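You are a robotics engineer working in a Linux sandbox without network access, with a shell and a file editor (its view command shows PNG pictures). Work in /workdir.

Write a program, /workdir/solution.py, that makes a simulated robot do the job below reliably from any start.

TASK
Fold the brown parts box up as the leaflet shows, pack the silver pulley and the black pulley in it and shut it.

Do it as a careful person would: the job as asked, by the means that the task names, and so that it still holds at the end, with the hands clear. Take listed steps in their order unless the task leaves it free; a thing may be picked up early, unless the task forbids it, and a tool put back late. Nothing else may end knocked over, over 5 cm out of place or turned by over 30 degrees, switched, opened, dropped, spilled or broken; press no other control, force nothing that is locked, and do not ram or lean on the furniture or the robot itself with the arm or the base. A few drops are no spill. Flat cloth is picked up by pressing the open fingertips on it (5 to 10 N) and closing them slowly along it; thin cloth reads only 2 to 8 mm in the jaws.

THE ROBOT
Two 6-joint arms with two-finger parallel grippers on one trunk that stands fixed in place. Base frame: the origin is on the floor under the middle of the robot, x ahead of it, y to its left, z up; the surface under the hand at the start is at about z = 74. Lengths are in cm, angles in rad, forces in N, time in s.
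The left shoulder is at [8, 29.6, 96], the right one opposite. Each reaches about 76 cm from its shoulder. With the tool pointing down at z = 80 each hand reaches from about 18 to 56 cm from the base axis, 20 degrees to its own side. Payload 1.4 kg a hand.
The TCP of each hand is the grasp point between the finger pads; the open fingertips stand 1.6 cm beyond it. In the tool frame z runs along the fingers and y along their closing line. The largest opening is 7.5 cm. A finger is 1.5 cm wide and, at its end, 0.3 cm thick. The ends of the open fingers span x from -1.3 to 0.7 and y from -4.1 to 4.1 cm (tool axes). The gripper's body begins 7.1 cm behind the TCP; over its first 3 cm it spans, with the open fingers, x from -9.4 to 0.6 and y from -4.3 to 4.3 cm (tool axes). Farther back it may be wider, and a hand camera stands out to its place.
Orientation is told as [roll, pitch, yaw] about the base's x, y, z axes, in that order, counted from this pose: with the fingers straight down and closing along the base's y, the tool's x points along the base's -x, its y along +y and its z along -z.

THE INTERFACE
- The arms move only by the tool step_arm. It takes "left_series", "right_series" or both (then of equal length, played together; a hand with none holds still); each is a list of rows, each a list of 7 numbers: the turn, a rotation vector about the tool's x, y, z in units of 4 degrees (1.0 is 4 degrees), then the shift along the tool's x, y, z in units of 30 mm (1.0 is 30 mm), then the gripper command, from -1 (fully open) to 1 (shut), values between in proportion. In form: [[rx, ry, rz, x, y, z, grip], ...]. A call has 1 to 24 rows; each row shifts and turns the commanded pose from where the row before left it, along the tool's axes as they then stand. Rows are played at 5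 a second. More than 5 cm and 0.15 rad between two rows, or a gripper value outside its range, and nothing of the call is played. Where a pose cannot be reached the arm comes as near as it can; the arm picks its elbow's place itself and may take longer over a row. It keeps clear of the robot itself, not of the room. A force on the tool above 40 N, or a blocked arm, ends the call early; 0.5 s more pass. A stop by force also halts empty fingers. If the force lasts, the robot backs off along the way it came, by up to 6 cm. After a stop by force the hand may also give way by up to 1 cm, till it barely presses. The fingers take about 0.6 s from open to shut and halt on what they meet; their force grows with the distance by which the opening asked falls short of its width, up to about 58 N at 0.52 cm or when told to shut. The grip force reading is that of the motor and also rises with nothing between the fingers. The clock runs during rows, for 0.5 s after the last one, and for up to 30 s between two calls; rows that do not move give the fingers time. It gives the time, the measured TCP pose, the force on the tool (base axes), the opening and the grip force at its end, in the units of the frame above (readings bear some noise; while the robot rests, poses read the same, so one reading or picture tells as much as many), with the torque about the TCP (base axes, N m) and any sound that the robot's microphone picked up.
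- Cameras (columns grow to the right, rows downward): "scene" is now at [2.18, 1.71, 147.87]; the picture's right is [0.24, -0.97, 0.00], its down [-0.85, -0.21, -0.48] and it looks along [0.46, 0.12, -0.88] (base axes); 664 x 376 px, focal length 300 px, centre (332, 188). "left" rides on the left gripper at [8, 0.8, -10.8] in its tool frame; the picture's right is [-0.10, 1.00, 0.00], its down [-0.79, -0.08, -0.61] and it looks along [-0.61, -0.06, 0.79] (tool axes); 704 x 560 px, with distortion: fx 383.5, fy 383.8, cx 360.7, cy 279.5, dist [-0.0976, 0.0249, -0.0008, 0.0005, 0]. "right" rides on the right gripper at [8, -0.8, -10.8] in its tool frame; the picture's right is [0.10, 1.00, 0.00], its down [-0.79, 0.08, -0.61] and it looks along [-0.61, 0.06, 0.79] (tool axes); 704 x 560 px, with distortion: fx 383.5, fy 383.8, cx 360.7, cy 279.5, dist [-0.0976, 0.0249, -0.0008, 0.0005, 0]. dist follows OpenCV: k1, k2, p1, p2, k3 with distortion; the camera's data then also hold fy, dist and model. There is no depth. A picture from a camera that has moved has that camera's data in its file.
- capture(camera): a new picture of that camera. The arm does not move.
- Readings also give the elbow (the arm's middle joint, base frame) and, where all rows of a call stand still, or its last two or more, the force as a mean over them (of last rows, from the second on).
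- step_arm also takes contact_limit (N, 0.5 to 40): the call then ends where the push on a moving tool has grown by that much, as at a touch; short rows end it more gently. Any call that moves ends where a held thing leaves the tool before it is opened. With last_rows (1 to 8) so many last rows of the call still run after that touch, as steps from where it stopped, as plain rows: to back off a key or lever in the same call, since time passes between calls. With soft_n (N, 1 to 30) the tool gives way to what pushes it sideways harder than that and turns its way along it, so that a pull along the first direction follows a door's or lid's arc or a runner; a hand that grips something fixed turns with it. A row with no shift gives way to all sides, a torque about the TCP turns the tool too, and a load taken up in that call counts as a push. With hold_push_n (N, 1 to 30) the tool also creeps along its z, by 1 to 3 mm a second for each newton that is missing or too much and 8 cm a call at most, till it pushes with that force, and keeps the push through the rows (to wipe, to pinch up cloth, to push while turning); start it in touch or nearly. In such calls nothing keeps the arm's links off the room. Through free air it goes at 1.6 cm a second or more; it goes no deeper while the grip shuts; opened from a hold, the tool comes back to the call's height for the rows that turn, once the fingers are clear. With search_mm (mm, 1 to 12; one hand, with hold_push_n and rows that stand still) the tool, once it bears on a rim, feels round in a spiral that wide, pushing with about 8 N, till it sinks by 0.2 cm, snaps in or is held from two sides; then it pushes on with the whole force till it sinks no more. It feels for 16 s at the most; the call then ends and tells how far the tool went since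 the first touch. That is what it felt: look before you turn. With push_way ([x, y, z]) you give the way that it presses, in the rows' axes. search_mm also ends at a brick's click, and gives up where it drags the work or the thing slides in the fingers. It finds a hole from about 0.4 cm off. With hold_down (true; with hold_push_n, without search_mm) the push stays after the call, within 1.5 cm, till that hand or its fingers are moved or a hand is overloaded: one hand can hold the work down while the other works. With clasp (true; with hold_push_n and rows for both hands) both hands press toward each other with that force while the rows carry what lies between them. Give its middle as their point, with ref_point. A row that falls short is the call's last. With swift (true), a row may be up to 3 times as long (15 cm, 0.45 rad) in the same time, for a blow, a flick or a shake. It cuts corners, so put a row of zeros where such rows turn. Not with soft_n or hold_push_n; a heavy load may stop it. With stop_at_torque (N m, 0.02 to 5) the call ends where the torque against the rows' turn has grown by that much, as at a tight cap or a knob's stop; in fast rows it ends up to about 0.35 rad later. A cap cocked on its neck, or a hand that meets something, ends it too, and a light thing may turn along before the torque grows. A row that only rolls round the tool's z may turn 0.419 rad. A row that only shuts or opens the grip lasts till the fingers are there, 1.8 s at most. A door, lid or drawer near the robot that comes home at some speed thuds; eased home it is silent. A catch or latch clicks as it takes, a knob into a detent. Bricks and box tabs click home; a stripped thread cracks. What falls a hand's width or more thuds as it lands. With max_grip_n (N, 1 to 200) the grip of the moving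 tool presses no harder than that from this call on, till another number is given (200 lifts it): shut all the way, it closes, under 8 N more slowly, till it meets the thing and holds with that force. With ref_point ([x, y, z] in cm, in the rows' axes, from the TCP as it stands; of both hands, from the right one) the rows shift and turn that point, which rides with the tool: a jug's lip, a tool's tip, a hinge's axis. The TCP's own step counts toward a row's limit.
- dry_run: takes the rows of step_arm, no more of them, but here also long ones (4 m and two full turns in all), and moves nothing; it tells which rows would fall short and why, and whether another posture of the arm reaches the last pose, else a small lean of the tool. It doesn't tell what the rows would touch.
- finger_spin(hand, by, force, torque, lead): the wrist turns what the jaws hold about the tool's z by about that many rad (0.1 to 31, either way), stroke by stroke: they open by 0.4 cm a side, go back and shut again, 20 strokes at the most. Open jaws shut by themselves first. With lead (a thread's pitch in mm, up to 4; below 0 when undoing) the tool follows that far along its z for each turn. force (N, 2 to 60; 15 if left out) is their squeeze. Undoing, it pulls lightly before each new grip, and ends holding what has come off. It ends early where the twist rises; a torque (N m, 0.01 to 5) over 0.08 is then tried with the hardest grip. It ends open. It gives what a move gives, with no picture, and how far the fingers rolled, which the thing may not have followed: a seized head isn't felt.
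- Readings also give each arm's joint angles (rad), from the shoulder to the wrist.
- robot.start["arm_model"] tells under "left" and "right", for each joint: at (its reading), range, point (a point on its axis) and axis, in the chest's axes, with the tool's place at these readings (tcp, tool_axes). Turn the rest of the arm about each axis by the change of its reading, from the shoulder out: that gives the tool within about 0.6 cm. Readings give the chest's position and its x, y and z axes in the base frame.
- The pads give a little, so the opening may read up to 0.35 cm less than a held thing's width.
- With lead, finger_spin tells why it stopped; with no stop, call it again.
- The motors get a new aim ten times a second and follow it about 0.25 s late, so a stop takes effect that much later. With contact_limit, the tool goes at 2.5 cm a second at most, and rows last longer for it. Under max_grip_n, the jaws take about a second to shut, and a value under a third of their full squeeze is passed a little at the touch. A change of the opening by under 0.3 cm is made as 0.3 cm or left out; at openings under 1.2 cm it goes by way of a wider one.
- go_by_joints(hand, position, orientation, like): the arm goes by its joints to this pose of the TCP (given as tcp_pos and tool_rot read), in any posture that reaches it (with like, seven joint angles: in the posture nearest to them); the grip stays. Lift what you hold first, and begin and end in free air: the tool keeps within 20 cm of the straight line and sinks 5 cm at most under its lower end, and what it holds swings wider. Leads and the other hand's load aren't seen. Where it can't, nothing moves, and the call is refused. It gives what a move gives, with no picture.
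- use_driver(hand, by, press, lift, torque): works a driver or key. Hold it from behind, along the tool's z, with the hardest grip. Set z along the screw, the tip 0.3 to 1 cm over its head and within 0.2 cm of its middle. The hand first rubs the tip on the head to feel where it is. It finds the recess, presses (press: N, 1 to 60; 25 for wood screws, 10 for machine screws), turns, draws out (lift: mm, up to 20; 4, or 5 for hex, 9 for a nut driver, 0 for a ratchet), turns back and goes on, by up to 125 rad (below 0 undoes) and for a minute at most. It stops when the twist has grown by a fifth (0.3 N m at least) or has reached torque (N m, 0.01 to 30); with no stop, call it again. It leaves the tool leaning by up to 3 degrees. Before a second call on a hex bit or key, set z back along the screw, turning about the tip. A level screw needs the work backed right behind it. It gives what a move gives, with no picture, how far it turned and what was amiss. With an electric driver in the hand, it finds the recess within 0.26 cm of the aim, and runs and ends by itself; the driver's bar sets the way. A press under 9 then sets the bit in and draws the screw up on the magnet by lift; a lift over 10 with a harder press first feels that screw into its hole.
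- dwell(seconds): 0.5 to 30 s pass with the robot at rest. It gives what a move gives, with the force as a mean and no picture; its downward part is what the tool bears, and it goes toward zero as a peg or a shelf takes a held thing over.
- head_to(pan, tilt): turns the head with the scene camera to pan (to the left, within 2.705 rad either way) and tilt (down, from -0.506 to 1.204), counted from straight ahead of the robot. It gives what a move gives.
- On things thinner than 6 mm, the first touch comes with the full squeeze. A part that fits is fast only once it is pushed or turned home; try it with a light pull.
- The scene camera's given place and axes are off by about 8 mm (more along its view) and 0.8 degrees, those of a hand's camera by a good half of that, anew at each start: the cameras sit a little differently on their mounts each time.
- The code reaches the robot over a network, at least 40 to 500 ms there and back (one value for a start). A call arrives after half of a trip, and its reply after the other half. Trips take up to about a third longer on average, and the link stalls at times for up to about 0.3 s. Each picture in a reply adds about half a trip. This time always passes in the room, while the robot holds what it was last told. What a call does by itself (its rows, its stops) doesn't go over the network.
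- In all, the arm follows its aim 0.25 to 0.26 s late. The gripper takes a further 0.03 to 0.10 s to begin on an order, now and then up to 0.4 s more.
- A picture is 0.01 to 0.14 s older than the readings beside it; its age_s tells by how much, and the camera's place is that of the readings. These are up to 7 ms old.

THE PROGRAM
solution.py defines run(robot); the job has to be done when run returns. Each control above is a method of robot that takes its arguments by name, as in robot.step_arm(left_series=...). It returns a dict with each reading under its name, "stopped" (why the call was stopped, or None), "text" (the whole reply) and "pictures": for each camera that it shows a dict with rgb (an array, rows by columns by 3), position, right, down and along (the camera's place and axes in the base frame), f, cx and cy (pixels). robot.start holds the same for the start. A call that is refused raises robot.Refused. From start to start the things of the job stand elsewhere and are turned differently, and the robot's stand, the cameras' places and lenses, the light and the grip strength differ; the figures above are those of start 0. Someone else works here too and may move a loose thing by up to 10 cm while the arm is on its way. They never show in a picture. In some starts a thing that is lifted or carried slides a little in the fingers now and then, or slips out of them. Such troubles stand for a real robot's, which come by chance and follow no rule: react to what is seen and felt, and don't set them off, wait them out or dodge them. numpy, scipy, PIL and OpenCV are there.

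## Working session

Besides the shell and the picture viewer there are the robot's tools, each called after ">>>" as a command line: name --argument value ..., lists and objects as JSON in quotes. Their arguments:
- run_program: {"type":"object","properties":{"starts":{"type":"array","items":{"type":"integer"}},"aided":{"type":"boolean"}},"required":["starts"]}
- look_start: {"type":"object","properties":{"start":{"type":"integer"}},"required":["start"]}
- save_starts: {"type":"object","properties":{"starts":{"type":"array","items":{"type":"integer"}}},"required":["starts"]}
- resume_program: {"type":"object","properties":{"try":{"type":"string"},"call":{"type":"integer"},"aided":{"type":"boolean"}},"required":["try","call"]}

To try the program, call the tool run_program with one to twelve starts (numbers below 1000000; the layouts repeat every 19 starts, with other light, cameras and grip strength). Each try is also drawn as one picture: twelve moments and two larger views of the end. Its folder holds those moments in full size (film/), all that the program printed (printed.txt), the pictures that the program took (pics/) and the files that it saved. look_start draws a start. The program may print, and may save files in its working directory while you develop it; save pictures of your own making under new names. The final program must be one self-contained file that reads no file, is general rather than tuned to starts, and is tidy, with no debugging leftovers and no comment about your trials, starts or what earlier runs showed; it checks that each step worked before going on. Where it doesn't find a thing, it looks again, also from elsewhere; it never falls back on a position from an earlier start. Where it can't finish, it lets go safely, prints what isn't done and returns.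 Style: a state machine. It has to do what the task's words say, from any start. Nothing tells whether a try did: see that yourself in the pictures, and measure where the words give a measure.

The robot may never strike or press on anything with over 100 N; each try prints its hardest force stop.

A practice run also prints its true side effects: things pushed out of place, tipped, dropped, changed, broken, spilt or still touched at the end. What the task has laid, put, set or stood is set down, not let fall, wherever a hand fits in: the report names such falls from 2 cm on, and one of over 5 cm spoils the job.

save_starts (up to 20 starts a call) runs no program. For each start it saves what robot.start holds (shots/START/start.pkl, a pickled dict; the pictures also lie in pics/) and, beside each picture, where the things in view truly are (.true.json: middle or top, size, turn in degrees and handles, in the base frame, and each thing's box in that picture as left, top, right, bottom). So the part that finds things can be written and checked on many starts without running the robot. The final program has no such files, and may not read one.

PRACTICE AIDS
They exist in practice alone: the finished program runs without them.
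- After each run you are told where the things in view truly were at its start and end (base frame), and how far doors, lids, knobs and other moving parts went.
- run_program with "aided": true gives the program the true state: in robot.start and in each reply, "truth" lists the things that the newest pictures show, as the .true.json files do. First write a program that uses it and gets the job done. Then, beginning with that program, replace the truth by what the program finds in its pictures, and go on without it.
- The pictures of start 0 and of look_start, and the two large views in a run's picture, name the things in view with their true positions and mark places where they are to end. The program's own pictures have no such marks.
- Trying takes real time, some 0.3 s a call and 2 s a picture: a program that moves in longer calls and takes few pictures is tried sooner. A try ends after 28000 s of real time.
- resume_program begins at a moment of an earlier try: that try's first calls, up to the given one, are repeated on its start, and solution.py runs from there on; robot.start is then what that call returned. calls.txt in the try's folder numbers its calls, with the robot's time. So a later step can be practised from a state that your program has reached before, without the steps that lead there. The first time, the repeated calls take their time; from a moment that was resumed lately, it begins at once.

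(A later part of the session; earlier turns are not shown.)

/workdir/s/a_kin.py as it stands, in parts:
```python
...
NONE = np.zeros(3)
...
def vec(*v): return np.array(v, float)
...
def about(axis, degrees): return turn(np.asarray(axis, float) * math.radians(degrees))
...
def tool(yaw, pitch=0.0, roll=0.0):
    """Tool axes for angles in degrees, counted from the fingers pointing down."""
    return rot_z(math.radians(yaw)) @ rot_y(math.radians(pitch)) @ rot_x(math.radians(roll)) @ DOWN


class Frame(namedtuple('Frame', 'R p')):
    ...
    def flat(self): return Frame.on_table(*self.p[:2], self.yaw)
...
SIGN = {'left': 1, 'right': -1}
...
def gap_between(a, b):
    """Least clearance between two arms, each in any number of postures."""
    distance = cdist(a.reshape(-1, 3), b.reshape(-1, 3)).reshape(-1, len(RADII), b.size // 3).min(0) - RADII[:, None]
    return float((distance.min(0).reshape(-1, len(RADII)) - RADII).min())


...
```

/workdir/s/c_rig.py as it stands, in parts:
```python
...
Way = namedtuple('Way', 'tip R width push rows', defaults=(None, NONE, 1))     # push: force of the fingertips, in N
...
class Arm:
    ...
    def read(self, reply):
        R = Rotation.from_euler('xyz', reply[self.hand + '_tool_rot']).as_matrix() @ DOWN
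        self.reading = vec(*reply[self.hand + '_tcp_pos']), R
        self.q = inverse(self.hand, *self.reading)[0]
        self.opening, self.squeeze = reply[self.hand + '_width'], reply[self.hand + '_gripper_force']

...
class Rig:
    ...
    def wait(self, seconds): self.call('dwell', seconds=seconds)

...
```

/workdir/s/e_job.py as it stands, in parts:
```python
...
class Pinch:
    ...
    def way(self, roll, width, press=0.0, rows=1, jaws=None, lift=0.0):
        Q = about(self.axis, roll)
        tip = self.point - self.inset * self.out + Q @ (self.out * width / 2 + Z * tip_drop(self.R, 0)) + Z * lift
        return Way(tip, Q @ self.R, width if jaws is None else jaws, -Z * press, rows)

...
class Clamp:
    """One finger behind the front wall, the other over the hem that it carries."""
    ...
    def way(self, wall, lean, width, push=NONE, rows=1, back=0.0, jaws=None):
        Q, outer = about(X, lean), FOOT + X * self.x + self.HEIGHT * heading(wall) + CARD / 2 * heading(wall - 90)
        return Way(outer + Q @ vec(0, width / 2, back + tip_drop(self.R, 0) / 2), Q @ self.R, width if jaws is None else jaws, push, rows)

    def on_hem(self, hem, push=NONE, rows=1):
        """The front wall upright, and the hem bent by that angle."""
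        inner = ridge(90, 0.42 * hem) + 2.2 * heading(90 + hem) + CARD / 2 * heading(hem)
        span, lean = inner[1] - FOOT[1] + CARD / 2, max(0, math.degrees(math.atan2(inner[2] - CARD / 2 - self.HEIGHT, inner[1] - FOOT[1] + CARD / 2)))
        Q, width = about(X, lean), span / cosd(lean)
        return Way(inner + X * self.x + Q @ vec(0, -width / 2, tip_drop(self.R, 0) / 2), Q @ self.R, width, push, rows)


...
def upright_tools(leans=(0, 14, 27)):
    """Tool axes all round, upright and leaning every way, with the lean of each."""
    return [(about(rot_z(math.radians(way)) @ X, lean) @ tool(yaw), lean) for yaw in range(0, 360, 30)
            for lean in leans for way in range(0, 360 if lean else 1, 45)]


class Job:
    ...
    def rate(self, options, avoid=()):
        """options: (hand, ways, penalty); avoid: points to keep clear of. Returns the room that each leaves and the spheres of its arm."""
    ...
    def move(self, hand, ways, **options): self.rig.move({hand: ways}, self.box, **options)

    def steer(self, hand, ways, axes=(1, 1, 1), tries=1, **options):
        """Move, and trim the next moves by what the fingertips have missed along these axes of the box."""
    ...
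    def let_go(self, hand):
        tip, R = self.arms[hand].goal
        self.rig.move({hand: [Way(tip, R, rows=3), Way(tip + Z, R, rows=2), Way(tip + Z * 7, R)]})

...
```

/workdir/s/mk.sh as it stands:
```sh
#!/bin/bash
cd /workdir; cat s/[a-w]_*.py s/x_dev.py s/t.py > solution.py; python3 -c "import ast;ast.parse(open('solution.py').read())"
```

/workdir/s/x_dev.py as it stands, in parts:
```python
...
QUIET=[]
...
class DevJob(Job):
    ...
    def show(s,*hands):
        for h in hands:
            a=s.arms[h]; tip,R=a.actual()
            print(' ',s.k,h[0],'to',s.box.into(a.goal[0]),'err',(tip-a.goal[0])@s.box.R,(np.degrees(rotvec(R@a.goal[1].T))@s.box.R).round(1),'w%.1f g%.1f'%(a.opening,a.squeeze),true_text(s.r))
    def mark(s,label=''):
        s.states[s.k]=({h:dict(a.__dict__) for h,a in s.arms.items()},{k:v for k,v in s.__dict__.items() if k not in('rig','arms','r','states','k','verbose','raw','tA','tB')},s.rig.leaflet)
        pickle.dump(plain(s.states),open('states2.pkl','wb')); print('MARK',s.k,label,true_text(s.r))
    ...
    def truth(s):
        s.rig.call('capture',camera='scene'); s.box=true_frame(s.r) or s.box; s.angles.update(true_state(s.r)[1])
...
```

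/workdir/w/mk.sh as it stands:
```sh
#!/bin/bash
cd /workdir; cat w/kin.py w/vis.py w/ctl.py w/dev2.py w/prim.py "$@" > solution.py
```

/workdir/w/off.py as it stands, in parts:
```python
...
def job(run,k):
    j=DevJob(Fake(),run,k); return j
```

```bash
cd /workdir; sed -n 1,250p s/e_job.py
```

```text
# ---------------------------------------------------------------- the job

ROLL = 36           # how far a hand leans over a panel that it folds, in degrees
COMFORT = 0.13      # least joint margin of a planned pose, in rad
LEAST_ROOM = 0.04
BRIDGE = 0.66       # width of the wall top


class Pinch:
    """One finger stands on the card `inset` inside a crease; the other takes the panel beyond it by its edge."""

    def __init__(self, fold, hand, along, flip, pitch):
        self.fold, self.hand, self.out = fold, hand, vec(*fold.outward, 0)
        self.axis = np.cross(self.out, Z)
        self.point = vec(*fold.point, CARD) + along * self.axis
        self.R = tool(math.degrees(math.atan2(self.out[1], self.out[0])) - 90 + 180 * flip, pitch)
        self.inset = 3.0

    def way(self, roll, width, press=0.0, rows=1, jaws=None, lift=0.0):
        Q = about(self.axis, roll)
        tip = self.point - self.inset * self.out + Q @ (self.out * width / 2 + Z * tip_drop(self.R, 0)) + Z * lift
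        return Way(tip, Q @ self.R, width if jaws is None else jaws, -Z * press, rows)

    def keys(self): return [self.way(0, 6, lift=7), self.way(-3, 6, lift=-3), self.way(ROLL + 4, 4, lift=-4), self.way(0, 6), self.way(ROLL, 4)]

    def edge(self, angle, short=0.0):
        """How far out from the crease and how high over the card the panel's outer face is, that short of its edge."""
        along = self.fold.length - short
        return along * cosd(angle) + CARD / 2 * sind(angle), along * sind(angle) - CARD / 2 * (1 + cosd(angle))

    def touching(self, angle, height, short=0.0):
        """Roll and opening at which that point of the panel lies that high on the outer finger."""
        out, up = self.edge(angle, short)
        span = math.hypot(self.inset + out, up)
        return math.degrees(math.atan2(up, self.inset + out) - math.asin(min(1, height / span))), math.sqrt(max(span ** 2 - height ** 2, 0))

    def inner_finger(self, tip, R, width):
        """How far inside the crease the inner finger stands."""
        return max((self.point - tip + side * R[:, 1] * width / 2) @ self.out for side in (-1, 1))


# slack: how far along the crease a pinch may sit; inset: how far inside it the inner finger may stand
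Fold = namedtuple('Fold', 'point outward length slack inset', defaults=(5.0,))
FOLDS = {'right side': Fold((9.15, 0), (1, 0), 3.92, 4), 'left side': Fold((-9.15, 0), (-1, 0), 3.92, 4),
         'inner wall': Fold((0, -12.73), (0, -1), 3.74, 3, 3.9), 'front wall': Fold((0, -8.16), (0, -1), 4.7, 3),
         'right wing': Fold((8.68, 20.8), (1, 0), 3.14, 2.5), 'left wing': Fold((-8.68, 20.8), (-1, 0), 3.14, 2.5),
         'flap': Fold((0, 27.34), (0, 1), 3.16, 3)}
EARS = {'left front ear': (-1, -1), 'right front ear': (1, -1), 'left back ear': (-1, 1), 'right back ear': (1, 1)}


FOOT = vec(0, -8.16, CARD / 2)      # the front wall's crease


def heading(angle): return vec(0, -cosd(angle), sind(angle))
def ridge(wall, top): return FOOT + 3.91 * heading(wall) + BRIDGE * heading(wall + top)


class Clamp:
    """One finger behind the front wall, the other over the hem that it carries."""
    HEIGHT = 2.5

    def __init__(self, hand, yaw, pitch, x): self.hand, self.R, self.x = hand, tool(yaw, pitch), x

    def way(self, wall, lean, width, push=NONE, rows=1, back=0.0, jaws=None):
        Q, outer = about(X, lean), FOOT + X * self.x + self.HEIGHT * heading(wall) + CARD / 2 * heading(wall - 90)
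        return Way(outer + Q @ vec(0, width / 2, back + tip_drop(self.R, 0) / 2), Q @ self.R, width if jaws is None else jaws, push, rows)

    def on_hem(self, hem, push=NONE, rows=1):
        """The front wall upright, and the hem bent by that angle."""
        inner = ridge(90, 0.42 * hem) + 2.2 * heading(90 + hem) + CARD / 2 * heading(hem)
        span, lean = inner[1] - FOOT[1] + CARD / 2, max(0, math.degrees(math.atan2(inner[2] - CARD / 2 - self.HEIGHT, inner[1] - FOOT[1] + CARD / 2)))
        Q, width = about(X, lean), span / cosd(lean)
        return Way(inner + X * self.x + Q @ vec(0, -width / 2, tip_drop(self.R, 0) / 2), Q @ self.R, width, push, rows)


class Sweep:
    """Shut fingertips against the outer face of an ear. An ear that is pushed by its upper edge jams on the floor,
    so the tips lead, start low and lift it over the first part of its way."""

    def __init__(self, name, side, hand, R, follow):
        (self.sx, self.sy), self.hand, self.R, self.follow = EARS[name], hand, R, follow
        self.up, self.inward = vec(self.sx * cosd(side), 0, sind(side)), vec(-self.sx * sind(side), 0, cosd(side))

    def touch(self, angle, height):
        """Fingertips, tool axes, the ear's normal, and how much farther the fingers stand out at its upper edge than at their end."""
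        along, normal = cosd(angle) * self.sy * Y + sind(angle) * self.inward, cosd(angle) * self.inward - sind(angle) * self.sy * Y
        R = rot_z(math.radians(self.sx * self.sy * self.follow * max(angle, 0))) @ self.R
        corners = np.array([[x * (0.7 + 0.8 * d * (x < 0)), y * (0.3 + 0.2 * d), -d] for d in (0, 3.9 - height) for x in (-1, 1) for y in (-1, 1)]) @ R.T
        reach = corners @ normal
        lever = np.average(corners @ along, weights=np.exp(4 * reach))
        tip = vec(self.sx * 9.15, self.sy * 7.82, 0) + self.up * height + along * (3.4 - lever) - normal * (reach.max() + CARD / 2)
        return tip, R, normal, reach[4:].max() - reach[:4].max()

    def way(self, angle, push=0.0, lift=0.0, rows=1, height=None):
        tip, R, normal, _ = self.touch(angle, height or np.interp(angle, (-25, 45, 105, 150), (1, 1.7, 2.1, 1.6)))
        return Way(tip + Z * lift, R, 0.0, normal * push, rows)

    def penalty(self): return sum(weight * max(0, self.touch(angle, 1.5)[3] + 0.15) for angle, weight in ((10, 0.15), (40, 0.08), (85, 0.08), (130, 0.03)))


def upright_tools(leans=(0, 14, 27)):
    """Tool axes all round, upright and leaning every way, with the lean of each."""
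    return [(about(rot_z(math.radians(way)) @ X, lean) @ tool(yaw), lean) for yaw in range(0, 360, 30)
            for lean in leans for way in range(0, 360 if lean else 1, 45)]


class Job:
    def __init__(self, robot):
        self.rig = Rig(robot)
        self.arms = self.rig.arms
        self.box, self.angles = None, dict.fromkeys(NAMES[1:], 0.0)
        self.scene = None

    def angle(self, name):
        return self.angles[name] + (self.angles['wall top'] if name == 'inner wall' else 0)

    # ---- looking

    def view(self, camera):
        picture = self.rig.call('capture', camera=camera)['pictures'][camera]
        if camera in SIGN:
            return View(picture, self.arms[camera].camera(picture), self.box)
        axes = Rotation.from_matrix(np.array([picture['right'], picture['down'], picture['along']]).T).as_matrix()
        return View(picture, self.scene or Frame(axes, vec(*picture['position'])), self.box)

    def sense(self, hand=None, changed=()):
        """Update the box from the scene camera and a hand's camera; changed: (crease, least angle, greatest angle)."""
        self.box = self.box.flat()
        views = [self.view(camera) for camera in ([hand] if hand else []) + ['scene']]
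        unsure = [name for name, _, _ in changed]
        doubt = dict.fromkeys(self.angles, 0.01)
        for view in views[::-1]:
            fit_box([view], self.angles, doubt, (24, 12, 6, 3), unsure)
        angles = self.angles
        for name, low, high in changed:
            angles = scan_angle(views, angles, name, low, high)
        doubt = {name: 4 if abs(angle) > 2 or name in unsure else 0.5 for name, angle in angles.items()}
        self.angles = fit_box(views, angles, doubt, (6, 3, 2))
        self.box = views[0].box if hand else views[0].box.flat()
        return views

    # ---- planning

    def rate(self, options, avoid=()):
        """options: (hand, ways, penalty); avoid: points to keep clear of. Returns the room that each leaves and the spheres of its arm."""
        tips, axes, widths = (np.array([[way[k] for way in ways] for _, ways, _ in options], float) for k in range(3))
        room, spheres = np.zeros(len(options)), np.zeros((*widths.shape, len(RADII), 3))
        for hand in SIGN:
            mine = np.array([option[0] == hand for option in options])
            if mine.any():
                margins, spheres[mine] = self.rig.room(hand, self.box.out(tips[mine]), self.box.R @ axes[mine])
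                room[mine] = margins.min(1)
        for i in np.nonzero((room > 0) & (len(avoid) > 0))[0]:
            room[i] = min(room[i], 0.08 + gap_to_hand(avoid, tips[i], axes[i], widths[i])[tips[i, :, 2] > 0].min() / 5)
        return room, spheres

    @staticmethod
    def worth(room, penalty): return np.where(room > LEAST_ROOM, np.minimum(room, 0.22) - 2 * np.maximum(0, COMFORT - room) - penalty, -np.inf)

    def pick(self, options, what, avoid=()):
        worth = self.worth(self.rate(options, avoid)[0], [option[2] for option in options])
        if worth.max() == -np.inf:
            raise OutOfReach(f'no hand reaches {what}')
        return int(np.argmax(worth))

    def pick_with_holder(self, options, spots, what, avoid=(), holder_avoid=()):
        """The best option together with a pose in which the other hand holds the box down."""
        room, spheres = self.rate(options, avoid)
        poses = [(vec(*spot, CARD + tip_drop(R, OPEN)), R, abs(pitch)) for spot in spots for yaw in range(0, 360, 30)
                 for pitch in (-28, -14, 0, 12, 24) for R in [tool(yaw, pitch)]]
        holds = [(hand, [Way(tip + Z * dz, R, OPEN) for dz in (7, 0, -3)], 0.001 * lean) for hand in SIGN for tip, R, lean in poses]
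        hold_room, hold_spheres = self.rate(holds, holder_avoid)
        hold_hands, hold_penalty = np.array([hold[0] for hold in holds]), np.array([hold[2] for hold in holds])
        best = (-np.inf, None, None)
        for i in np.argsort(-self.worth(room, [option[2] for option in options]))[:150]:
            least, penalty = np.minimum(room[i], hold_room), options[i][2] + hold_penalty
            rivals = np.nonzero((hold_hands != options[i][0]) & (self.worth(least, penalty) > best[0]))[0]
            if len(rivals):
                between = [room_between(spheres[i], hold_spheres[j]) for j in rivals]
                worth = self.worth(np.minimum(least[rivals], between), penalty[rivals])
                best = max(best, (worth.max(), i, rivals[np.argmax(worth)]), key=lambda b: b[0])
        if best[1] is None:
            raise OutOfReach(f'the hands cannot work together at {what}')
        hand, ways, _ = holds[best[2]]
        self.note('pair', what, float(best[0]), room[best[1]], hold_room[best[2]], gap_between(spheres[best[1]], hold_spheres[best[2]]))
        return best[1], (hand, ways[1])

    # ---- basic moves

    def move(self, hand, ways, **options): self.rig.move({hand: ways}, self.box, **options)

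    def steer(self, hand, ways, axes=(1, 1, 1), tries=1, **options):
        """Move, and trim the next moves by what the fingertips have missed along these axes of the box."""
        arm = self.arms[hand]
        for _ in range(tries):
            self.move(hand, ways, **options)
            miss = (arm.goal[0] - arm.actual()[0]) @ self.box.R * axes
            trim = arm.trim + self.box.R @ miss * 0.8
            arm.trim, ways = trim / max(1, np.linalg.norm(trim) / 1.6), [ways[-1]._replace(rows=2)]
            if np.linalg.norm(miss) < 0.15:
                break

    def approach(self, hand, way, height=10):
        self.box = self.box.flat()
        self.rig.travel(hand, way.tip, way.R, way.width, self.box, height)

    def hold_down(self, hand, way, press):
        tip, R = way.tip, way.R
        self.approach(hand, Way(tip + Z * 7, R, way.width))
        self.move(hand, [Way(tip + Z, R), Way(tip, R, rows=3), Way(tip, R, push=-Z * press, rows=3)], max_grip_n=200)

    def let_go(self, hand):
        tip, R = self.arms[hand].goal
        self.rig.move({hand: [Way(tip, R, rows=3), Way(tip + Z, R, rows=2), Way(tip + Z * 7, R)]})

    def drag(self, goal, spots=((0, 0), (0, 3))):
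        """Slide the box over the mat with two fingertips pressed on it."""
        press = 11
        for share in (1, 0.7, 0.45, 0.25):
            spin, shift = share * (goal.yaw - self.box.yaw), share * self.box.into(goal.p) * [1, 1, 0]
            options = []
            for hand, spot, yaw, pitch in product(SIGN, spots, range(0, 360, 20), (-25, -12, 0, 15)):
                R = tool(yaw, pitch)
                tip = vec(*spot, CARD + tip_drop(R, OPEN))
                keys = [Way(t * shift + about(Z, t * spin) @ tip + Z * dz, about(Z, t * spin) @ R, OPEN)
                        for t, dz in ((0, 0), (0, 7), (0.5, -1), (1.15, -1), (1, 7))]
                options.append((hand, keys, 0.002 * abs(pitch)))
            avoid = Shape(self.angles).rims()
            if np.minimum(self.rate(options)[0], self.rate([(hand, keys[:2], 0) for hand, keys, _ in options], avoid)[0]).max() > COMFORT:
                break
        worth = np.minimum(self.rate(options)[0], self.rate([(hand, keys[:2], 0) for hand, keys, _ in options], avoid)[0])
        hand, keys, _ = options[np.argmax(worth)]
        (tip, R), (end, R1) = keys[0][:2], (keys[-1].tip - Z * 7, keys[-1].R)
        pull = unit(end - tip + 1e-6) * 0.45 * press * min(1, np.linalg.norm(end - tip) / 2) - Z * press
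        self.rig.park(OTHER[hand])
        self.hold_down(hand, keys[0], press)
        self.move(hand, [Way(tip, R, push=pull, rows=2), Way(end, R1, push=pull)], pace=1.0)
        short = (end - self.box.into(self.arms[hand].actual()[0])) * [1, 1, 0]
        self.move(hand, [Way(end + short, R1, push=pull, rows=3), Way(end, R1, push=-Z * press, rows=3)], pace=1.0)
        self.let_go(hand)
        self.box = Frame(self.box.R @ about(Z, 0.8 * spin), self.box.out(0.9 * shift))
        self.sense(hand)

    # ---- folding

    def pinch_at(self, name):
        fold = FOLDS[name]
        pinches = [Pinch(fold, hand, along, flip, pitch) for hand in SIGN for along in np.linspace(-fold.slack, fold.slack, 5)
                   for flip in (0, 1) for pitch in (-24, -12, 0, 12, 22)]
        avoid = Shape(self.angles).rims(without=[name] + ['front wall'] * (name == 'inner wall'))
```

```bash
cd /workdir; sed -n 251,485p s/e_job.py
```

```text
        pinch = pinches[self.pick([(p.hand, p.keys(), 0.25 * abs(p.R[2, 0])) for p in pinches], 'the ' + name, avoid)]
        self.note('pinch', name, pinch.hand, pinch.point, math.degrees(math.asin(pinch.R[2, 0])))
        self.rig.park(OTHER[pinch.hand])
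        return pinch

    def hover(self, hand, way):
        self.approach(hand, way)
        self.sense(hand)

    def reach_out(self, name):
        """How far beyond its crease a panel reaches, with what it carries."""
        shape, fold = Shape(self.angles), FOLDS[name]
        carried = CARRIES[NAMES.index(name)][RIM_PANEL] & ~np.isin(RIM_PANEL, [NAMES.index(ear) for ear in EARS]) & (np.abs(RIM[:, 1] + 16.7) > 0.15)
        return float(((shape.points()[carried, :2] - fold.point) @ fold.outward).max())

    def land(self, pinch, name, roll, wide, press):
        """Come down astride the panel and stand the inner finger on the card."""
        aside = pinch.out * np.clip(pinch.inset + self.reach_out(name) + 0.8 - wide, 0, 1.5)
        above = [pinch.way(-2.3, wide, lift=lift) for lift in (7, 1)]
        self.hover(pinch.hand, above[0]._replace(tip=above[0].tip + aside))
        self.move(pinch.hand, [above[1]._replace(tip=above[1].tip + aside), pinch.way(-2.3, wide, lift=0.8, rows=2), pinch.way(-2.3, wide, 0, 2),
                               pinch.way(roll, wide, press, 4)], max_grip_n=200)

    def leave_pinch(self, pinch, name, roll, width, press, most):
        wide = min(OPEN, max(6.3, width + 1))
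        self.move(pinch.hand, [pinch.way(roll, width + 0.3, press, jaws=min(OPEN, width + 1)), pinch.way(roll, wide, press * 0.8, 2),
                               pinch.way(roll / 2, wide, press / 2, 4), pinch.way(0, wide, 0, 4), pinch.way(0, wide, lift=7)],
                  max_grip_n=200)
        self.sense(pinch.hand, [(name, -1, most)] + [('wall top', 0, most / 2)] * (name == 'inner wall'))

    def bite(self, name):
        """Take a flat panel by its cut edge and roll the hand, far enough for the panel to stay off the mat."""
        pinch, now, press = self.pinch_at(name), max(self.angle(name), 0), 27
        pinch.inset = 0.9
        hand, span = pinch.hand, pinch.inset + pinch.edge(now)[0]
        dip = -20 / span
        self.land(pinch, name, dip, min(OPEN, pinch.inset + self.reach_out(name) + 0.7), press / 3)
        self.move(hand, [pinch.way(dip, span, press / 3, 2), pinch.way(dip, span, press, 2)])
        self.move(hand, [pinch.way(dip, span, press, jaws=0), pinch.way(dip, span, press, 4, jaws=0)], max_grip_n=25)
        span = self.arms[hand].opening
        self.move(hand, [pinch.way(roll, span, press, jaws=0) for roll in range(0, 33, 4)])
        if self.arms[hand].opening > pinch.fold.length - 1:
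            self.rig.wait(5)
        self.note('held', name, self.arms[hand].opening)
        self.leave_pinch(pinch, name, 32, span, press, 50)

    def lift(self, name):
        """Raise a panel that is just off the mat by rolling the hand with its edge held on the outer finger."""
        pinch, now, press = self.pinch_at(name), self.angle(name), 26
        hand, (out, height) = pinch.hand, pinch.edge(now)
        pinch.inset = np.clip(OPEN - 0.5 - self.reach_out(name), 0.9, 2.8)
        width, roll = pinch.inset + out - 0.5, min(3, 3 * height - 1.5)
        self.land(pinch, name, roll, min(OPEN, pinch.inset + self.reach_out(name) + 0.8), press)
        self.move(hand, [pinch.way(roll, width, press, 2), pinch.way(roll, width, press)])
        pinch.inset, ways = self.arms[hand].opening - out - 0.1, []
        for angle in np.arange(now + 6, 88, 6):
            if roll < ROLL - 2:
                roll, span = pinch.touching(angle, height)
                width = min(width, span - 0.012 * (angle - now))
                ways.append(pinch.way(roll + width / 2, width, press))
        self.move(hand, ways + ways[-1:])
        self.rig.wait(10)
        self.note('held', name)
        self.leave_pinch(pinch, name, roll, width, press, 75)

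    def fold(self, name, angle):
        """Bend a panel that stands well up over to that angle and hold it there, so that the crease sets."""
        pinch, now, press = self.pinch_at(name), self.angle(name), 22
        hand, arm, (out, height) = pinch.hand, self.arms[pinch.hand], pinch.edge(min(now, 90))
        pinch.inset, steep = min(pinch.fold.inset, 6.7 - out), min(angle, 118)
        self.land(pinch, name, 3, min(OPEN, pinch.inset + max(out, 0.3) + 1), press)

        def inner_finger(): return pinch.inner_finger(self.box.into(arm.actual()[0]), self.box.R.T @ arm.actual()[1], arm.opening)
        def short(): return max(0.9, pinch.fold.length - CARD - pinch.inset * sind(ROLL))
        bias, ways = inner_finger() - pinch.inset, []
        for t in np.linspace(0.1, 1, 10):
            roll, width = pinch.touching(now + t * (steep - now), (1 - t) * height + t * short())
            ways.append(pinch.way(min(roll, ROLL) + 2, width, press))
        self.move(hand, ways + ways[-1:])
        for stage in np.array_split(np.arange(angle, 122, -5)[::-1], 3):
            if len(stage):
                pinch.inset = min(inner_finger() - bias, pinch.inset)
                self.note('held', 'inset', pinch.inset, arm.opening, arm.squeeze)
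                roll, width = pinch.touching(stage[-1], 0, short())
                self.move(hand, [pinch.way(r + 2, w, press, 2) for r, w in (pinch.touching(a, 0, short()) for a in stage)])
        self.rig.wait(15)
        self.note('held', name, arm.opening, arm.squeeze)
        self.leave_pinch(pinch, name, roll, width, press, 0.75 * angle)

    def crease(self, name, goal, most):
        """Work on a panel till it stays at the goal angle, bending it no farther than `most`."""
        for _ in range(8):
            now = self.angle(name)
            if now >= goal:
                return
            if now < 9:
                self.bite(name)
            elif now < 30 or name == 'front wall':
                self.lift(name)
            else:
                self.fold(name, most)
            self.mark(name)
        raise Setback(f'the {name} does not stay up')

    def bear_on(self, name, force):
        """Push a side wall over till its ears meet the floor and bear on it there. After that it stays wherever it is
        put near upright, and it is left leaning out a little, so that its ears clear the floor."""
        fold, now = FOLDS[name], min(self.angles[name], 85)
        out = vec(*fold.outward, 0)

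        def inward(angle): return Z * cosd(angle) - out * sind(angle)

        def way(R, y, angle, push=NONE, rows=1, lift=0.0, face=1):
            touch = vec(*fold.point, CARD / 2) + Y * y + 3.0 * (out * cosd(angle) + Z * sind(angle)) - face * inward(angle) * CARD / 2
            return Way(touch + face * out * (0.7 * abs(out @ R[:, 0]) + 0.3 * abs(out @ R[:, 1])) + Z * lift, R, 0.0, push, rows)
        thumbs = [(hand, R, y, lean) for hand in SIGN for R, lean in upright_tools((0, 12)) for y in (-4, 0, 4)]
        options = [(hand, [way(R, y, a, lift=dz) for a, dz in ((now - 25, 5), (now - 25, 0), (150, 0), (150, -4))],
                    0.005 * (abs(y) + lean) + 0.1 * max(0, out @ R[:, 0])) for hand, R, y, lean in thumbs]
        i, (holder, hold) = self.pick_with_holder(options, ((0, 4), (0, -4), (0, 14), (0, -11)), 'the ' + name, holder_avoid=Shape(self.angles).rims())
        hand, R, y, _ = thumbs[i]
        self.note('bear', hand, y, R[:, 0], R[:, 2], hold.tip)
        self.rig.park(hand)
        self.hold_down(holder, hold, 20)
        self.hover(hand, way(R, y, now - 25, lift=5))
        self.steer(hand, [way(R, y, now - 25, rows=5)], max_grip_n=200)
        for stage in np.array_split(np.linspace(now, 130, 12), 4):
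            self.steer(hand, [way(R, y, a, inward(a) * 4 * (a - now) / (130 - now)) for a in stage])
        self.move(hand, [way(R, y, a, -(Z + out * slant) * f, 4) for a, f, slant in ((133, 8, 0.6), (138, 14, 0.5), (144, force * 0.85, 0.4), (150, force, 0.3))])
        self.rig.wait(15)
        self.note('held')
        self.move(hand, [way(R, y, 145, -Z * 4 - out * 3, 5)] + [way(R, y, a) for a in np.linspace(135, 70, 8)] + [way(R, y, 70, lift=3)])
        inside = way(R, y, 125, face=-1)
        inside = inside._replace(tip=inside.tip - out * max(0, -out @ R[:, 0]))
        self.move(hand, [inside._replace(tip=inside.tip + Z * 3.5), inside._replace(rows=4)])
        for stage in np.array_split(np.linspace(110, 66, 9), 3):
            self.steer(hand, [way(R, y, a, out, face=-1) for a in stage])
        self.note('held')
        self.move(hand, [inside._replace(rows=4), inside._replace(tip=inside.tip + Z * 6)])
        self.let_go(holder)
        self.angles.update({ear: -30 for ear in EARS if ear.startswith(name[:4])})
        self.sense(hand, [(name, 60, 100)] + [(ear, -60, 10) for ear in EARS if ear.startswith(name[:4])])

    def set_side(self, name, angle):
        """Take a side wall by its faces and set it upright."""
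        fold, now = FOLDS[name], 90

        def way(pinch, at, width, back=0.0, rows=1):
            Q = about(pinch.axis, at - 90)
            return Way(pinch.point + Q @ Z * (1.1 + back), Q @ pinch.R, width, NONE, rows)
        pinches = [Pinch(fold, hand, along, flip, pitch) for hand in SIGN for along in (-2, 0, 2) for flip in (0, 1) for pitch in (-20, -10, 0, 10, 20)]
        pinch = pinches[self.pick([(p.hand, [way(p, now, 4, 7), way(p, now, 4), way(p, angle, 4), way(p, angle, 4, 7)], 0.25 * abs(p.R[2, 0]))
                                   for p in pinches], 'the ' + name)]
        hand = pinch.hand
        self.rig.park(OTHER[hand])
        self.hover(hand, way(pinch, now, 4, 7))
        self.steer(hand, [way(pinch, now, 4, rows=4)], tries=2)
        self.move(hand, [way(pinch, now, 0, rows=6), way(pinch, angle, 0, rows=6), way(pinch, angle, 0, rows=4)], max_grip_n=10)
        self.note('held', name)
        self.move(hand, [way(pinch, angle, 4, rows=5), way(pinch, angle, 4, 7)], max_grip_n=200)
        self.angles[name] = angle
        self.sense(hand, [(name, 65, 100)])

    def fold_ear(self, name, goal, seconds=10):
        """Sweep an ear round with the shut fingertips, and hold it there."""
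        side = min(self.angles[name.split()[0] + ' side'], 90)
        start = -65 if self.angles[name] < 20 else self.angles[name] - 35
        sweeps = [Sweep(name, side, hand, R, follow) for hand in SIGN for R, _ in upright_tools((0, 14, 25)) for follow in (0, 0.3, 0.6)]
        options = [(s.hand, [s.way(start, lift=6)] + [s.way(a) for a in (start, 20, 80, goal)], s.penalty()) for s in sweeps]
        spots = [(x, y) for x in (-4, 4) for y in (-12, -4, 4, 14, 22)]
        i, (holder, hold) = self.pick_with_holder(options, spots, 'the ' + name, holder_avoid=Shape(self.angles).rims())
        hand, way = sweeps[i].hand, sweeps[i].way
        self.note('ear', hand, holder, hold.tip, sweeps[i].R[:, 2], sweeps[i].R[:, 0], [round(float(sweeps[i].touch(a, 1.5)[3]), 1) for a in (10, 40, 85, 130)], sweeps[i].follow, options[i][2])
        self.rig.park(hand)
        self.hold_down(holder, hold, 12)
        self.hover(hand, way(start, lift=6))
        self.steer(hand, [way(start, rows=5)], max_grip_n=200)
        for stage in np.array_split(np.linspace(start, goal, 30), 5):
            self.steer(hand, [way(a, 0.7) for a in stage], axes=(0.5, 0.5, 0.5))
        self.move(hand, [way(goal, 0.7, rows=2)])
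        self.rig.wait(seconds)
        self.note('held', name)
        self.move(hand, [way(a, height=1.2) for a in np.linspace(goal, 45, 10)] + [way(45, lift=6)])
        self.let_go(holder)
        self.sense(hand, [(name, -50, 115)])

    def crease_top(self):
        """Push the inner wall upright, take it by its root and roll the hand, so that the narrow wall top stands up too."""
        name, press = 'inner wall', 32
        pinch = self.pinch_at(name)
        hand, arm, pinch.inset = pinch.hand, self.arms[pinch.hand], 2.2
        span, wide = pinch.inset + CARD / 2, min(OPEN, pinch.inset + self.reach_out(name) + 0.8)
        self.land(pinch, name, -20 / wide, wide, press / 2)
        self.move(hand, [pinch.way(-17 / w, w, press / 2, 2) for w in np.linspace(wide - 0.5, span, 6)] + [pinch.way(-20 / span, span, press, 3)])
        self.move(hand, [pinch.way(-20 / span, span, press, jaws=0), pinch.way(-20 / span, span, press, 4, jaws=0)], max_grip_n=28)
        for roll in (-4, 0, 4, 8, 12, 16, 24, 32, 40):
            span, pinch.inset = arm.opening, arm.opening + 0.3
            self.move(hand, [pinch.way(roll, span, press, 2, jaws=0)] * 2)
        self.rig.wait(10)
        self.note('held', name, arm.opening)
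        self.move(hand, [pinch.way(roll, span, press * roll / 60, 2, jaws=0) for roll in (30, 20, 12)])
        tip = pinch.way(12, span).tip
        self.move(hand, [Way(tip + Z * dz, about(pinch.axis, 12) @ pinch.R, width, rows=3) for dz, width in ((0.2, 1.5), (1, 3), (2, 5), (8, 5))], max_grip_n=200)
        self.sense(hand, [('inner wall', 0, 70), ('wall top', 0, 90)])

    def lock(self):
        """Stand the front wall up, roll the hem down over the ears and squeeze its tabs into the slots."""
        wall, hem = self.angles['front wall'], self.angle('inner wall')
        clamps = [Clamp(hand, yaw, pitch, x) for hand in SIGN for yaw in (0, 180) for pitch in (-15, 0, 12) for x in (-4, -2, 0, 2, 4)]
        options = [(c.hand, [c.way(wall - 15, 50, OPEN, back=6), c.way(90, 50, 5), c.way(90, 0, 1), c.way(90, 0, 1, back=-3)],
                    0.1 * abs(c.R[2, 0]) + 0.01 * abs(c.x)) for c in clamps]
        shut = Shape({**self.angles, 'front wall': 90})
        i, (holder, hold) = self.pick_with_holder(options, ((0, 4), (0, 5.5), (0, 7)), 'the front wall', holder_avoid=shut.rims())
        clamp, hand = clamps[i], clamps[i].hand
        self.note('clamp', hand, clamp.x, clamp.R[:, 0], hold.tip, hold.R[:, 0], hold.R[:, 2])
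        self.rig.park(hand)
        self.hold_down(holder, hold, 20)
        self.hover(hand, clamp.way(wall - 15, 50, OPEN, back=6))
        self.mark('lock hover'); self.verbose = True
        self.steer(hand, [clamp.way(wall - 15, 50, OPEN, rows=6)], max_grip_n=200)
        for stage in np.array_split(np.linspace(wall, 92, 9), 3):
            self.steer(hand, [clamp.way(a, 50, OPEN, heading(a + 90) * 6 * (a - wall) / (92 - wall)) for a in stage])
        self.steer(hand, [clamp.on_hem(hem - 30, Y * 6, 8)])
        self.mark('upright')
        for stage in np.array_split(np.linspace(hem, 176, 15), 5):
            self.steer(hand, [clamp.on_hem(a, Y * 5 - Z * np.interp(a, (hem, hem + 30, 180), (0, 4, 2))) for a in stage], axes=(1, 0, 0.6), max_grip_n=15)
        self.mark('rolled')
        shut = clamp.on_hem(180)._replace(width=0)
        self.move(hand, [shut._replace(push=Y * 4 - Z * 2, rows=6)])
        for force in (8, 14, 20, 26):
            self.move(hand, [shut._replace(push=Y * 2 - Z * force, rows=5)])
        self.mark('squeezed')
        self.move(hand, [shut._replace(push=-Z * 8, rows=3), shut._replace(width=3, rows=5)], max_grip_n=200)
        self.move(hand, [clamp.way(90, 0, 4, back=7)])
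        self.verbose = False
        self.let_go(holder)
```

```bash
cd /workdir; cat runs/099*/printed.txt | cut -c1-200; ls runs/099*; cat w/off.py
```

```text
465 pair the front wall 0.17 0.41 0.24 7.03 
465 clamp right 0 [-1.  0.  0.] [0.   7.   0.63] [-0.44  0.76 -0.47] [ 0.23 -0.41 -0.88] 
MARK 471 lock hover LFE=89 RFE=89 FW=51 WT=42 IW=64 B(41.2,9.4,74.1,-3.0,0)
  472 r to [-0.   -7.86  4.37] err [-0.15 -0.19  0.23] [-0.3  0.1  0.3] w7.5 g0.1 LFE=89 RFE=89 FW=51 WT=42 IW=64 B(41.2,9.4,74.1,-3.0,0)
  473 r to [ 0.   -7.08  5.14] err [ 0.14 -0.04 -0.06] [ 0.1  0.1 -0. ] w7.5 g0.9 LFE=89 RFE=89 FW=58 WT=42 IW=64 B(41.2,9.4,74.1,-3.0,0)
  474 r to [ 0.   -6.47  5.42] err [ 0.11  0.11 -0.08] [ 0.2 -0.1 -0.1] w7.5 g1.2 LFE=89 RFE=89 FW=75 WT=42 IW=64 B(41.2,9.4,74.2,-3.0,0)
  475 r to [-0.   -5.81  5.53] err [ 0.08  0.11 -0.08] [-0.2 -0.6 -0.1] w7.5 g1.5 LFE=90 RFE=90 FW=91 WT=42 IW=64 B(41.2,9.4,74.1,-3.0,0)
  476 r to [-0.   -7.01  3.97] err [0.1  0.37 0.21] [ 1.  -1.1 -0. ] w3.7 g2.1 LFE=91 RFE=91 FW=90 WT=42 IW=64 B(41.2,9.6,74.2,-3.0,0)
MARK 476 upright LFE=91 RFE=91 FW=90 WT=42 IW=64 B(41.2,9.6,74.2,-3.0,0)
  477 r to [ 0.   -6.97  3.16] err [0.19 0.26 0.05] [ 1.8 -1.2  0.5] w2.7 g2.1 LFE=91 RFE=91 FW=91 WT=48 IW=68 B(41.2,9.6,74.1,-3.0,0)
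  478 r to [ 0.   -7.09  2.88] err [0.2  0.3  0.02] [ 2.2 -1.6  0.2] w2.4 g2.2 LFE=91 RFE=91 FW=91 WT=54 IW=75 B(41.2,9.6,74.1,-3.0,0)
   NOTE 479 stopped in row 3 (right hand): the held thing left the tool; the commanded pose is now the measured one
  479 r to [ 0.   -7.27  2.64] err [ 0.33 -0.09  0.05] [ 1.  -1.6 -0. ] w2.2 g1.1 LFE=91 RFE=91 FW=85 WT=61 IW=84 B(41.3,9.6,74.1,-3.0,0)
   NOTE 482 stopped in row 3 (right hand): the held thing left the tool; the commanded pose is now the measured one
  482 r to [-0.   -7.5   2.28] err [ 0.34 -0.08  0.42] [ 0.7 -1.9 -0.3] w1.5 g3.4 LFE=90 RFE=90 FW=88 WT=64 IW=96 B(41.3,9.6,74.2,-3.0,0)
  485 r to [ 0.   -7.77  2.06] err [0.29 0.44 0.49] [ 1.5 -2.2 -0.3] w1.2 g5.9 LFE=90 RFE=90 FW=91 WT=65 IW=104 B(41.3,9.6,74.1,-3.0,0)
MARK 485 rolled LFE=90 RFE=90 FW=91 WT=65 IW=104 B(41.3,9.6,74.1,-3.0,0)
  486 r to [-0.   -7.84  2.02] err [0.28 0.37 0.49] [ 1.7 -2.9 -0.3] w0.9 g10.1 LFE=90 RFE=90 FW=90 WT=66 IW=111 B(41.2,9.6,74.1,-3.0,0)
  487 r to [-0.   -7.84  2.02] err [0.22 0.2  0.33] [ 1.5 -2.9 -0.2] w0.9 g10.0 LFE=90 RFE=90 FW=90 WT=67 IW=111 B(41.2,9.6,74.1,-3.0,0)
  488 r to [-0.   -7.84  2.02] err [0.23 0.16 0.12] [ 1.  -3.  -0.1] w0.9 g10.5 LFE=90 RFE=90 FW=90 WT=70 IW=109 B(41.2,9.6,74.1,-3.0,0)
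  489 r to [-0.   -7.84  2.02] err [ 0.08  0.03 -1.46] [ 0.1 -3.2  0.1] w0.9 g10.6 LFE=90 RFE=90 FW=90 WT=72 IW=108 B(41.2,9.6,74.1,-3.0,0)
  490 r to [-0.   -7.84  2.02] err [ 0.03  0.02 -2.21] [-0.  -3.3  0.1] w0.9 g10.0 LFE=90 RFE=90 FW=90 WT=72 IW=108 B(41.2,9.6,74.1,-3.0,0)
MARK 490 squeezed LFE=90 RFE=90 FW=90 WT=72 IW=108 B(41.2,9.6,74.1,-3.0,0)
  491 r to [-0.   -7.84  2.02] err [-0.48  0.79 -0.92] [ 2.2 -1.6 -0.3] w3.0 g1.2 LFE=89 RFE=89 FW=84 WT=58 IW=87 B(41.2,9.6,74.1,-3.0,0)
MARK 494 lock LFE=89 RFE=89 FW=52 WT=37 IW=64 B(41.2,9.6,74.2,-3.0,0)
calls.txt
film
film.png
pics
printed.txt
sense_471.pkl
solution.py
states2.pkl
import sys,glob,pickle,time
src=''.join(open(f).read() for f in sorted(glob.glob('/workdir/s/[a-x]_*.py')))
exec(src)
def loadv(f):
    d=unplain(pickle.load(open(f,'rb'))); p=d['pic']
    cam=d['eye'] or Frame(np.array([p['right'],p['down'],p['along']]).T,p['position'])
    return View(p,cam,d['box']),d
def draw(v,angles,sc=1):
    im=cv2.resize(v.rgb,None,fx=sc,fy=sc,interpolation=cv2.INTER_CUBIC); sh=Shape(angles); e=v.edges(sh)
    if not len(e.panel): return im
    _,st,cl=v.answers(e,2 if v.close else 1)
    for p,s,c,b,g in zip(e.pixels,st.max(1),cl,e.bare,e.sign):
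        col=(0,0,255) if not c else (255,0,0) if s<0.035 else (0,255,0) if b else (255,255,0) if g==1 else (0,255,255) if g<0 else (255,255,255)
        cv2.circle(im,tuple(np.round(((p+.5)*sc-.5)*16).astype(int).tolist()),int(14 if sc==1 else 20),col,-1,cv2.LINE_AA,4)
    return im
def mont(ims,cols,out='/workdir/w/a.png'):
    H=max(i.shape[0] for i in ims);W=max(i.shape[1] for i in ims); o=np.zeros((H*((len(ims)+cols-1)//cols),W*cols,3),'u1')
    for k,i in enumerate(ims): o[k//cols*H:k//cols*H+i.shape[0],k%cols*W:k%cols*W+i.shape[1]]=i
    cv2.imwrite(out,o[...,::-1])
def ang(A): return ' '.join(f'{SHORT[k]}={A[k]:.1f}' for k in A if abs(A[k])>1.5)
def loads(f):
    d=unplain(pickle.load(open(f,'rb'))); box=d['before'][0].flat()
    return [View(r['pic'],r['eye'],box) for r in d['raw']],d
class Fake:
    class Refused(Exception): pass
    def __init__(s): s.start=pickle.load(open('/workdir/shots/6/start.pkl','rb'))
def job(run,k):
    j=DevJob(Fake(),run,k); return j
```

```bash
cd /workdir; grep -v "NOTE" runs/098*/printed.txt | cut -c1-190 | awk '{ $1=$1; print }' | sed 's/LFE=[0-9]* RFE=[0-9]* //' | head -50
```

```text
409 pinch front wall left [ 1.5 -8.16 0.3 ] 0.0
see 412 left [0.13 0.04 0.08] 375/0.19 430/0.48 BAD RFE 97 true 91 BAD LFE 95 true 90
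416 held front wall 1.76 LS=92 RS=92 WT=92 IW=72 B(41.6,12.2,74.2,-4.0,0)
see 419 left [ 0.23 0.11 -0.1 ] 355/0.41 385/0.35 FW=6 BAD RFE 97 true 91 BAD WT 40 true 48 BAD IW 45 true 47
MARK 419 bite LS=92 RS=92 FW=5 WT=48 IW=47 B(41.6,12.6,74.2,-4.0,0)
420 pinch front wall left [ 1.5 -8.16 0.3 ] 0.0
427 held front wall LS=92 RS=92 FW=48 WT=62 IW=47 B(41.6,12.7,74.1,-4.0,0)
see 430 left [0.14 0.12 0.04] 360/0.31 398/0.27 FW=25 BAD LFE 94 true 91
MARK 430 lift LS=92 RS=92 FW=24 WT=48 IW=47 B(41.6,12.7,74.2,-4.0,0)
see 438 left [0.34 0.24 0.07] 625/0.26 440/0.41
MARK 439 drag LS=92 RS=92 FW=24 WT=48 IW=47 B(41.1,8.6,74.2,-3.0,0)
439 pair the front wall 0.17 0.46 0.24 7.01
439 clamp right 0 [-1. 0. 0.] [0. 7. 0.63] [-0.44 0.76 -0.47] [ 0.23 -0.41 -0.88]
see 444 right [-0.08 0.35 0.04] 399/0.29 521/0.42 BAD FW 30 true 24 BAD WT 44 true 48 BAD IW 44 true 47
MARK 444 lock hover LS=92 RS=92 FW=24 WT=48 IW=47 B(41.1,8.6,74.1,-3.0,0)
445 r to [-0. -8.68 3.66] err [-0.04 -0.14 0.24] [ 0.1 0. -0.1] w7.5 g0.2 LS=92 RS=92 FW=24 WT=48 IW=47 B(41.1,8.6,74.1,-3.0,0)
446 r to [ 0. -8.27 4.7 ] err [-0.05 0.07 -0.21] [ 0.6 0.4 -0.1] w7.5 g0.0 LS=92 RS=92 FW=32 WT=48 IW=47 B(41.1,8.6,74.1,-3.0,0)
447 r to [ 0. -7.71 5.32] err [-0.02 -0.11 -0.19] [ 0.6 0.5 -0. ] w7.5 g0.4 LS=92 RS=92 FW=42 WT=48 IW=47 B(41.1,8.6,74.2,-3.0,1)
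448 r to [-0. -6.98 5.75] err [ 0.04 -0.49 -0.82] [-1.6 0.6 -0.8] w7.5 g0.3 LS=92 RS=92 FW=44 WT=48 IW=47 B(41.1,8.6,74.2,-3.0,1)
450 r to [ 0. -7.23 4.12] err [ 0.26 -0.5 -0.4 ] [-3.8 0.1 -1.9] w3.6 g19.3 LS=92 RS=92 FW=38 WT=18 IW=102 BW=4 B(41.2,9.2,74.7,-2.0,4)
MARK 450 upright LS=92 RS=92 FW=38 WT=18 IW=102 BW=4 B(41.2,9.2,74.7,-2.0,4)
451 r to [-0. -7.08 3.52] err [ 0.31 -0.06 0.06] [-2.2 -1.2 -0.9] w3.6 g16.8 LS=92 RS=92 FW=54 WT=21 IW=102 BW=4 B(41.2,9.2,74.8,-2.0,4)
452 r to [-0. -7.12 3.28] err [ 0.31 0.18 -0.13] [-1.8 -1.4 -0.7] w3.6 g15.7 LS=92 RS=92 FW=62 WT=23 IW=102 BW=4 B(41.2,9.2,74.7,-2.0,4)
453 r to [ 0. -7.2 3.06] err [ 0.32 0.52 -0.11] [-0.2 -1.8 -0.4] w3.6 g16.8 LS=92 RS=92 FW=70 WT=23 IW=101 BW=3 B(41.2,9.2,74.6,-2.0,3)
454 r to [ 0. -7.34 2.87] err [ 0.36 0.9 -0.25] [ 1.3 -2.3 -0.1] w3.6 g16.1 LS=92 RS=92 FW=79 WT=23 IW=101 BW=3 B(41.2,9.2,74.6,-2.0,3)
455 r to [ 0. -7.51 2.71] err [ 0.39 1.15 -0.41] [ 3.4 -2.4 0. ] w3.5 g15.7 LS=92 RS=92 FW=86 WT=25 IW=102 BW=2 B(41.1,9.2,74.5,-2.0,2)
456 r to [ 0. -7.71 2.6 ] err [ 2.01 2.82 -1.04] [11.1 -8.2 2.1] w3.4 g16.5 LS=92 RS=92 FW=91 WT=33 IW=103 B(41.5,9.9,74.2,-1.0,0)
457 r to [ 0. -7.81 2.85] err [-1.48 -0.48 -2.63] [-0.5 0.5 0.1] w2.8 g14.8 LS=92 RS=92 FW=85 WT=39 IW=106 BW=2 B(41.3,9.7,74.5,-2.0,2)
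458 r to [ 0. -7.81 2.85] err [ 0.18 0.54 -2.13] [ 2.2 -3. -0.5] w0.9 g32.4 LS=92 RS=92 FW=90 WT=68 IW=112 B(41.2,9.6,74.1,-3.0,0)
MARK 460 squeezed LS=92 RS=92 FW=90 WT=68 IW=112 B(41.2,9.6,74.1,-3.0,0)
461 r to [-0. -6.81 2.85] err [-0.8 -0.43 -0.18] [ 1.4 -0.1 -0.3] w3.0 g0.6 LS=92 RS=92 FW=83 WT=58 IW=82 B(41.1,9.4,74.1,-3.0,0)
MARK 464 lock LS=92 RS=92 FW=51 WT=42 IW=64 B(41.2,9.4,74.2,-3.0,0)
```

```bash
cd /workdir; cat > w/e.py <<'EOF'
exec(open('/workdir/w/off.py').read())
j=job('099',485); j.box=j.box.flat(); print(j.box.p,j.box.yaw)
j.angles.update({'front wall':90,'wall top':70,'inner wall':110})
res=[]
cl=[(h,yaw,pitch,x) for h in SIGN for yaw in (0,180) for pitch in (-35,-25,-15,0,12,24) for x in (-6,-4,-2,0,2,4,6)]
opts=[(h,[Clamp(h,yaw,p,x).way(90,0,1)],0) for h,yaw,p,x in cl]
room,sp=j.rate(opts)
pr=[(h,R,lean,x) for h in SIGN for R,lean in upright_tools((0,15,25,35,45)) for x in (-7,-4,0,4,7)]
po=[(h,[Way(vec(x,-7.6,4.6),R,0.)],0) for h,R,l,x in pr]
r2,s2=j.rate(po)
for i,c in enumerate(cl):
    if room[i]<0.1: continue
    for k,p in enumerate(pr):
        if p[0]==c[0] or r2[k]<0.1 or abs(p[3]-c[3])<3: continue
        g=gap_between(sp[i],s2[k])
        if g>3: res.append((p[2],-g,c,p[3],p[1][:,2].round(2),p[1][:,0].round(2),room[i].round(2),r2[k].round(2)))
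res.sort(key=lambda r:r[:2]); import collections; n=collections.Counter()
for r in res:
    n[r[0]]+=1
    if n[r[0]]<5: print(r)
EOF
python3 w/e.py
```

```text
[41.04  9.54 74.  ] -2.926751789567563
(0, -6.333637593439228, ('right', 0, -35, -4), 7, array([ 0.,  0., -1.]), array([-0.5 , -0.87,  0.  ]), np.float64(0.17), np.float64(0.23))
(0, -5.020598869428293, ('left', 0, -35, -4), 7, array([ 0.,  0., -1.]), array([-0.5 ,  0.87,  0.  ]), np.float64(0.29), np.float64(0.21))
(0, -4.875388592444378, ('right', 0, -35, -2), 7, array([ 0.,  0., -1.]), array([-0.5 , -0.87,  0.  ]), np.float64(0.37), np.float64(0.23))
(0, -4.86092241388933, ('left', 0, -25, -6), 7, array([ 0.,  0., -1.]), array([-0.5 ,  0.87,  0.  ]), np.float64(0.19), np.float64(0.21))
(15, -7.693493003943351, ('right', 0, -35, -4), 7, array([-0.18, -0.18, -0.97]), array([ 0.02, -0.98,  0.18]), np.float64(0.17), np.float64(0.11))
(15, -6.519543259603974, ('right', 0, -35, -4), 7, array([-0.  , -0.26, -0.97]), array([-0.5 , -0.84,  0.22]), np.float64(0.17), np.float64(0.52))
(15, -6.275159766978945, ('right', 0, -35, -4), 4, array([-0.18, -0.18, -0.97]), array([-0.48, -0.84,  0.25]), np.float64(0.17), np.float64(0.3))
(15, -6.234646745931583, ('right', 0, -25, -4), 7, array([-0.18, -0.18, -0.97]), array([ 0.02, -0.98,  0.18]), np.float64(0.27), np.float64(0.11))
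(25, -7.535805828979264, ('right', 0, -35, -4), 7, array([-0.  , -0.42, -0.91]), array([-0.5 ,  0.78, -0.37]), np.float64(0.17), np.float64(0.43))
(25, -7.245960582556911, ('right', 0, -35, -4), 4, array([-0.3 , -0.3 , -0.91]), array([-0.44, -0.8 ,  0.41]), np.float64(0.17), np.float64(0.13))
(25, -6.642113556417562, ('right', 0, -35, -4), 7, array([-0.  , -0.42, -0.91]), array([-0.  , -0.91,  0.42]), np.float64(0.17), np.float64(0.13))
(25, -6.202646769595986, ('right', 0, -35, -4), 4, array([-0.3 , -0.3 , -0.91]), array([ 0.05, -0.95,  0.3 ]), np.float64(0.17), np.float64(0.17))
(35, -7.5202900118368134, ('right', 0, -35, -4), 7, array([-0.  , -0.57, -0.82]), array([-0.5 ,  0.71, -0.5 ]), np.float64(0.17), np.float64(0.61))
(35, -7.264312720345348, ('right', 0, -35, -4), 7, array([-0.  , -0.57, -0.82]), array([-0.  , -0.82,  0.57]), np.float64(0.17), np.float64(0.15))
(35, -6.788044178035975, ('right', 0, -35, -4), 7, array([-0.  , -0.57, -0.82]), array([-0.87,  0.41, -0.29]), np.float64(0.17), np.float64(0.51))
(35, -6.123361259040306, ('right', 0, -25, -4), 7, array([-0.  , -0.57, -0.82]), array([-0.5 ,  0.71, -0.5 ]), np.float64(0.27), np.float64(0.61))
(45, -7.991995698551495, ('right', 0, -35, -4), 7, array([-0.  , -0.71, -0.71]), array([-0.  , -0.71,  0.71]), np.float64(0.17), np.float64(0.16))
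(45, -7.622292270491535, ('right', 0, -35, -4), 7, array([-0.  , -0.71, -0.71]), array([-0.5 ,  0.61, -0.61]), np.float64(0.17), np.float64(0.77))
(45, -7.618480988321499, ('right', 0, -35, -4), 7, array([-0.  , -0.71, -0.71]), array([-0.87,  0.35, -0.35]), np.float64(0.17), np.float64(0.65))
(45, -7.109638981255449, ('right', 0, -15, -6), 7, array([-0.  , -0.71, -0.71]), array([-0.87,  0.35, -0.35]), np.float64(0.22), np.float64(0.65))
```

```bash
cd /workdir; cat > s/t.py <<'EOF'
def run(robot):
    j=DevJob(robot,'099',485); QUIET[:]='FL','LBE','RBE','LS','RS','LFE','RFE'
    j.verbose=True
    c=Clamp('right',0,-28,-4)
    j.move('right',[c.on_hem(172,Y*4,10)],max_grip_n=12)
    j.steer('right',[c.on_hem(180,Y*3-Z*2,6)._replace(width=0)],axes=(1,0,1))
    j.let_go('left'); j.mark('clamped')
    R=about(X,-15)@tool(60)
    print(R[:,0],R[:,2])
    j.move('left',[Way(vec(5,2,9),R,0.),Way(vec(6,-7.6,7),R,0.)])
    j.steer('left',[Way(vec(6,-7.6,5.3),R,0.,rows=3)],tries=2); j.mark('over')
    for f in (3,8,14,20,26,30):
        j.move('left',[Way(vec(6,-7.6,4.3),R,0.,-Z*f,4)])
    j.mark('pressed')
    j.rig.wait(3); j.show('left')
    j.move('left',[Way(vec(6,-7.6,4.3),R,0.,rows=4),Way(vec(6,-3,9),R,0.)])
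    j.move('right',[c.on_hem(180,NONE,5)._replace(width=3)],max_grip_n=200)
    j.move('right',[c.way(90,0,4,back=7)])
    j.truth(); j.mark('end')
EOF
sh s/mk.sh
```

```text
(no output)
```

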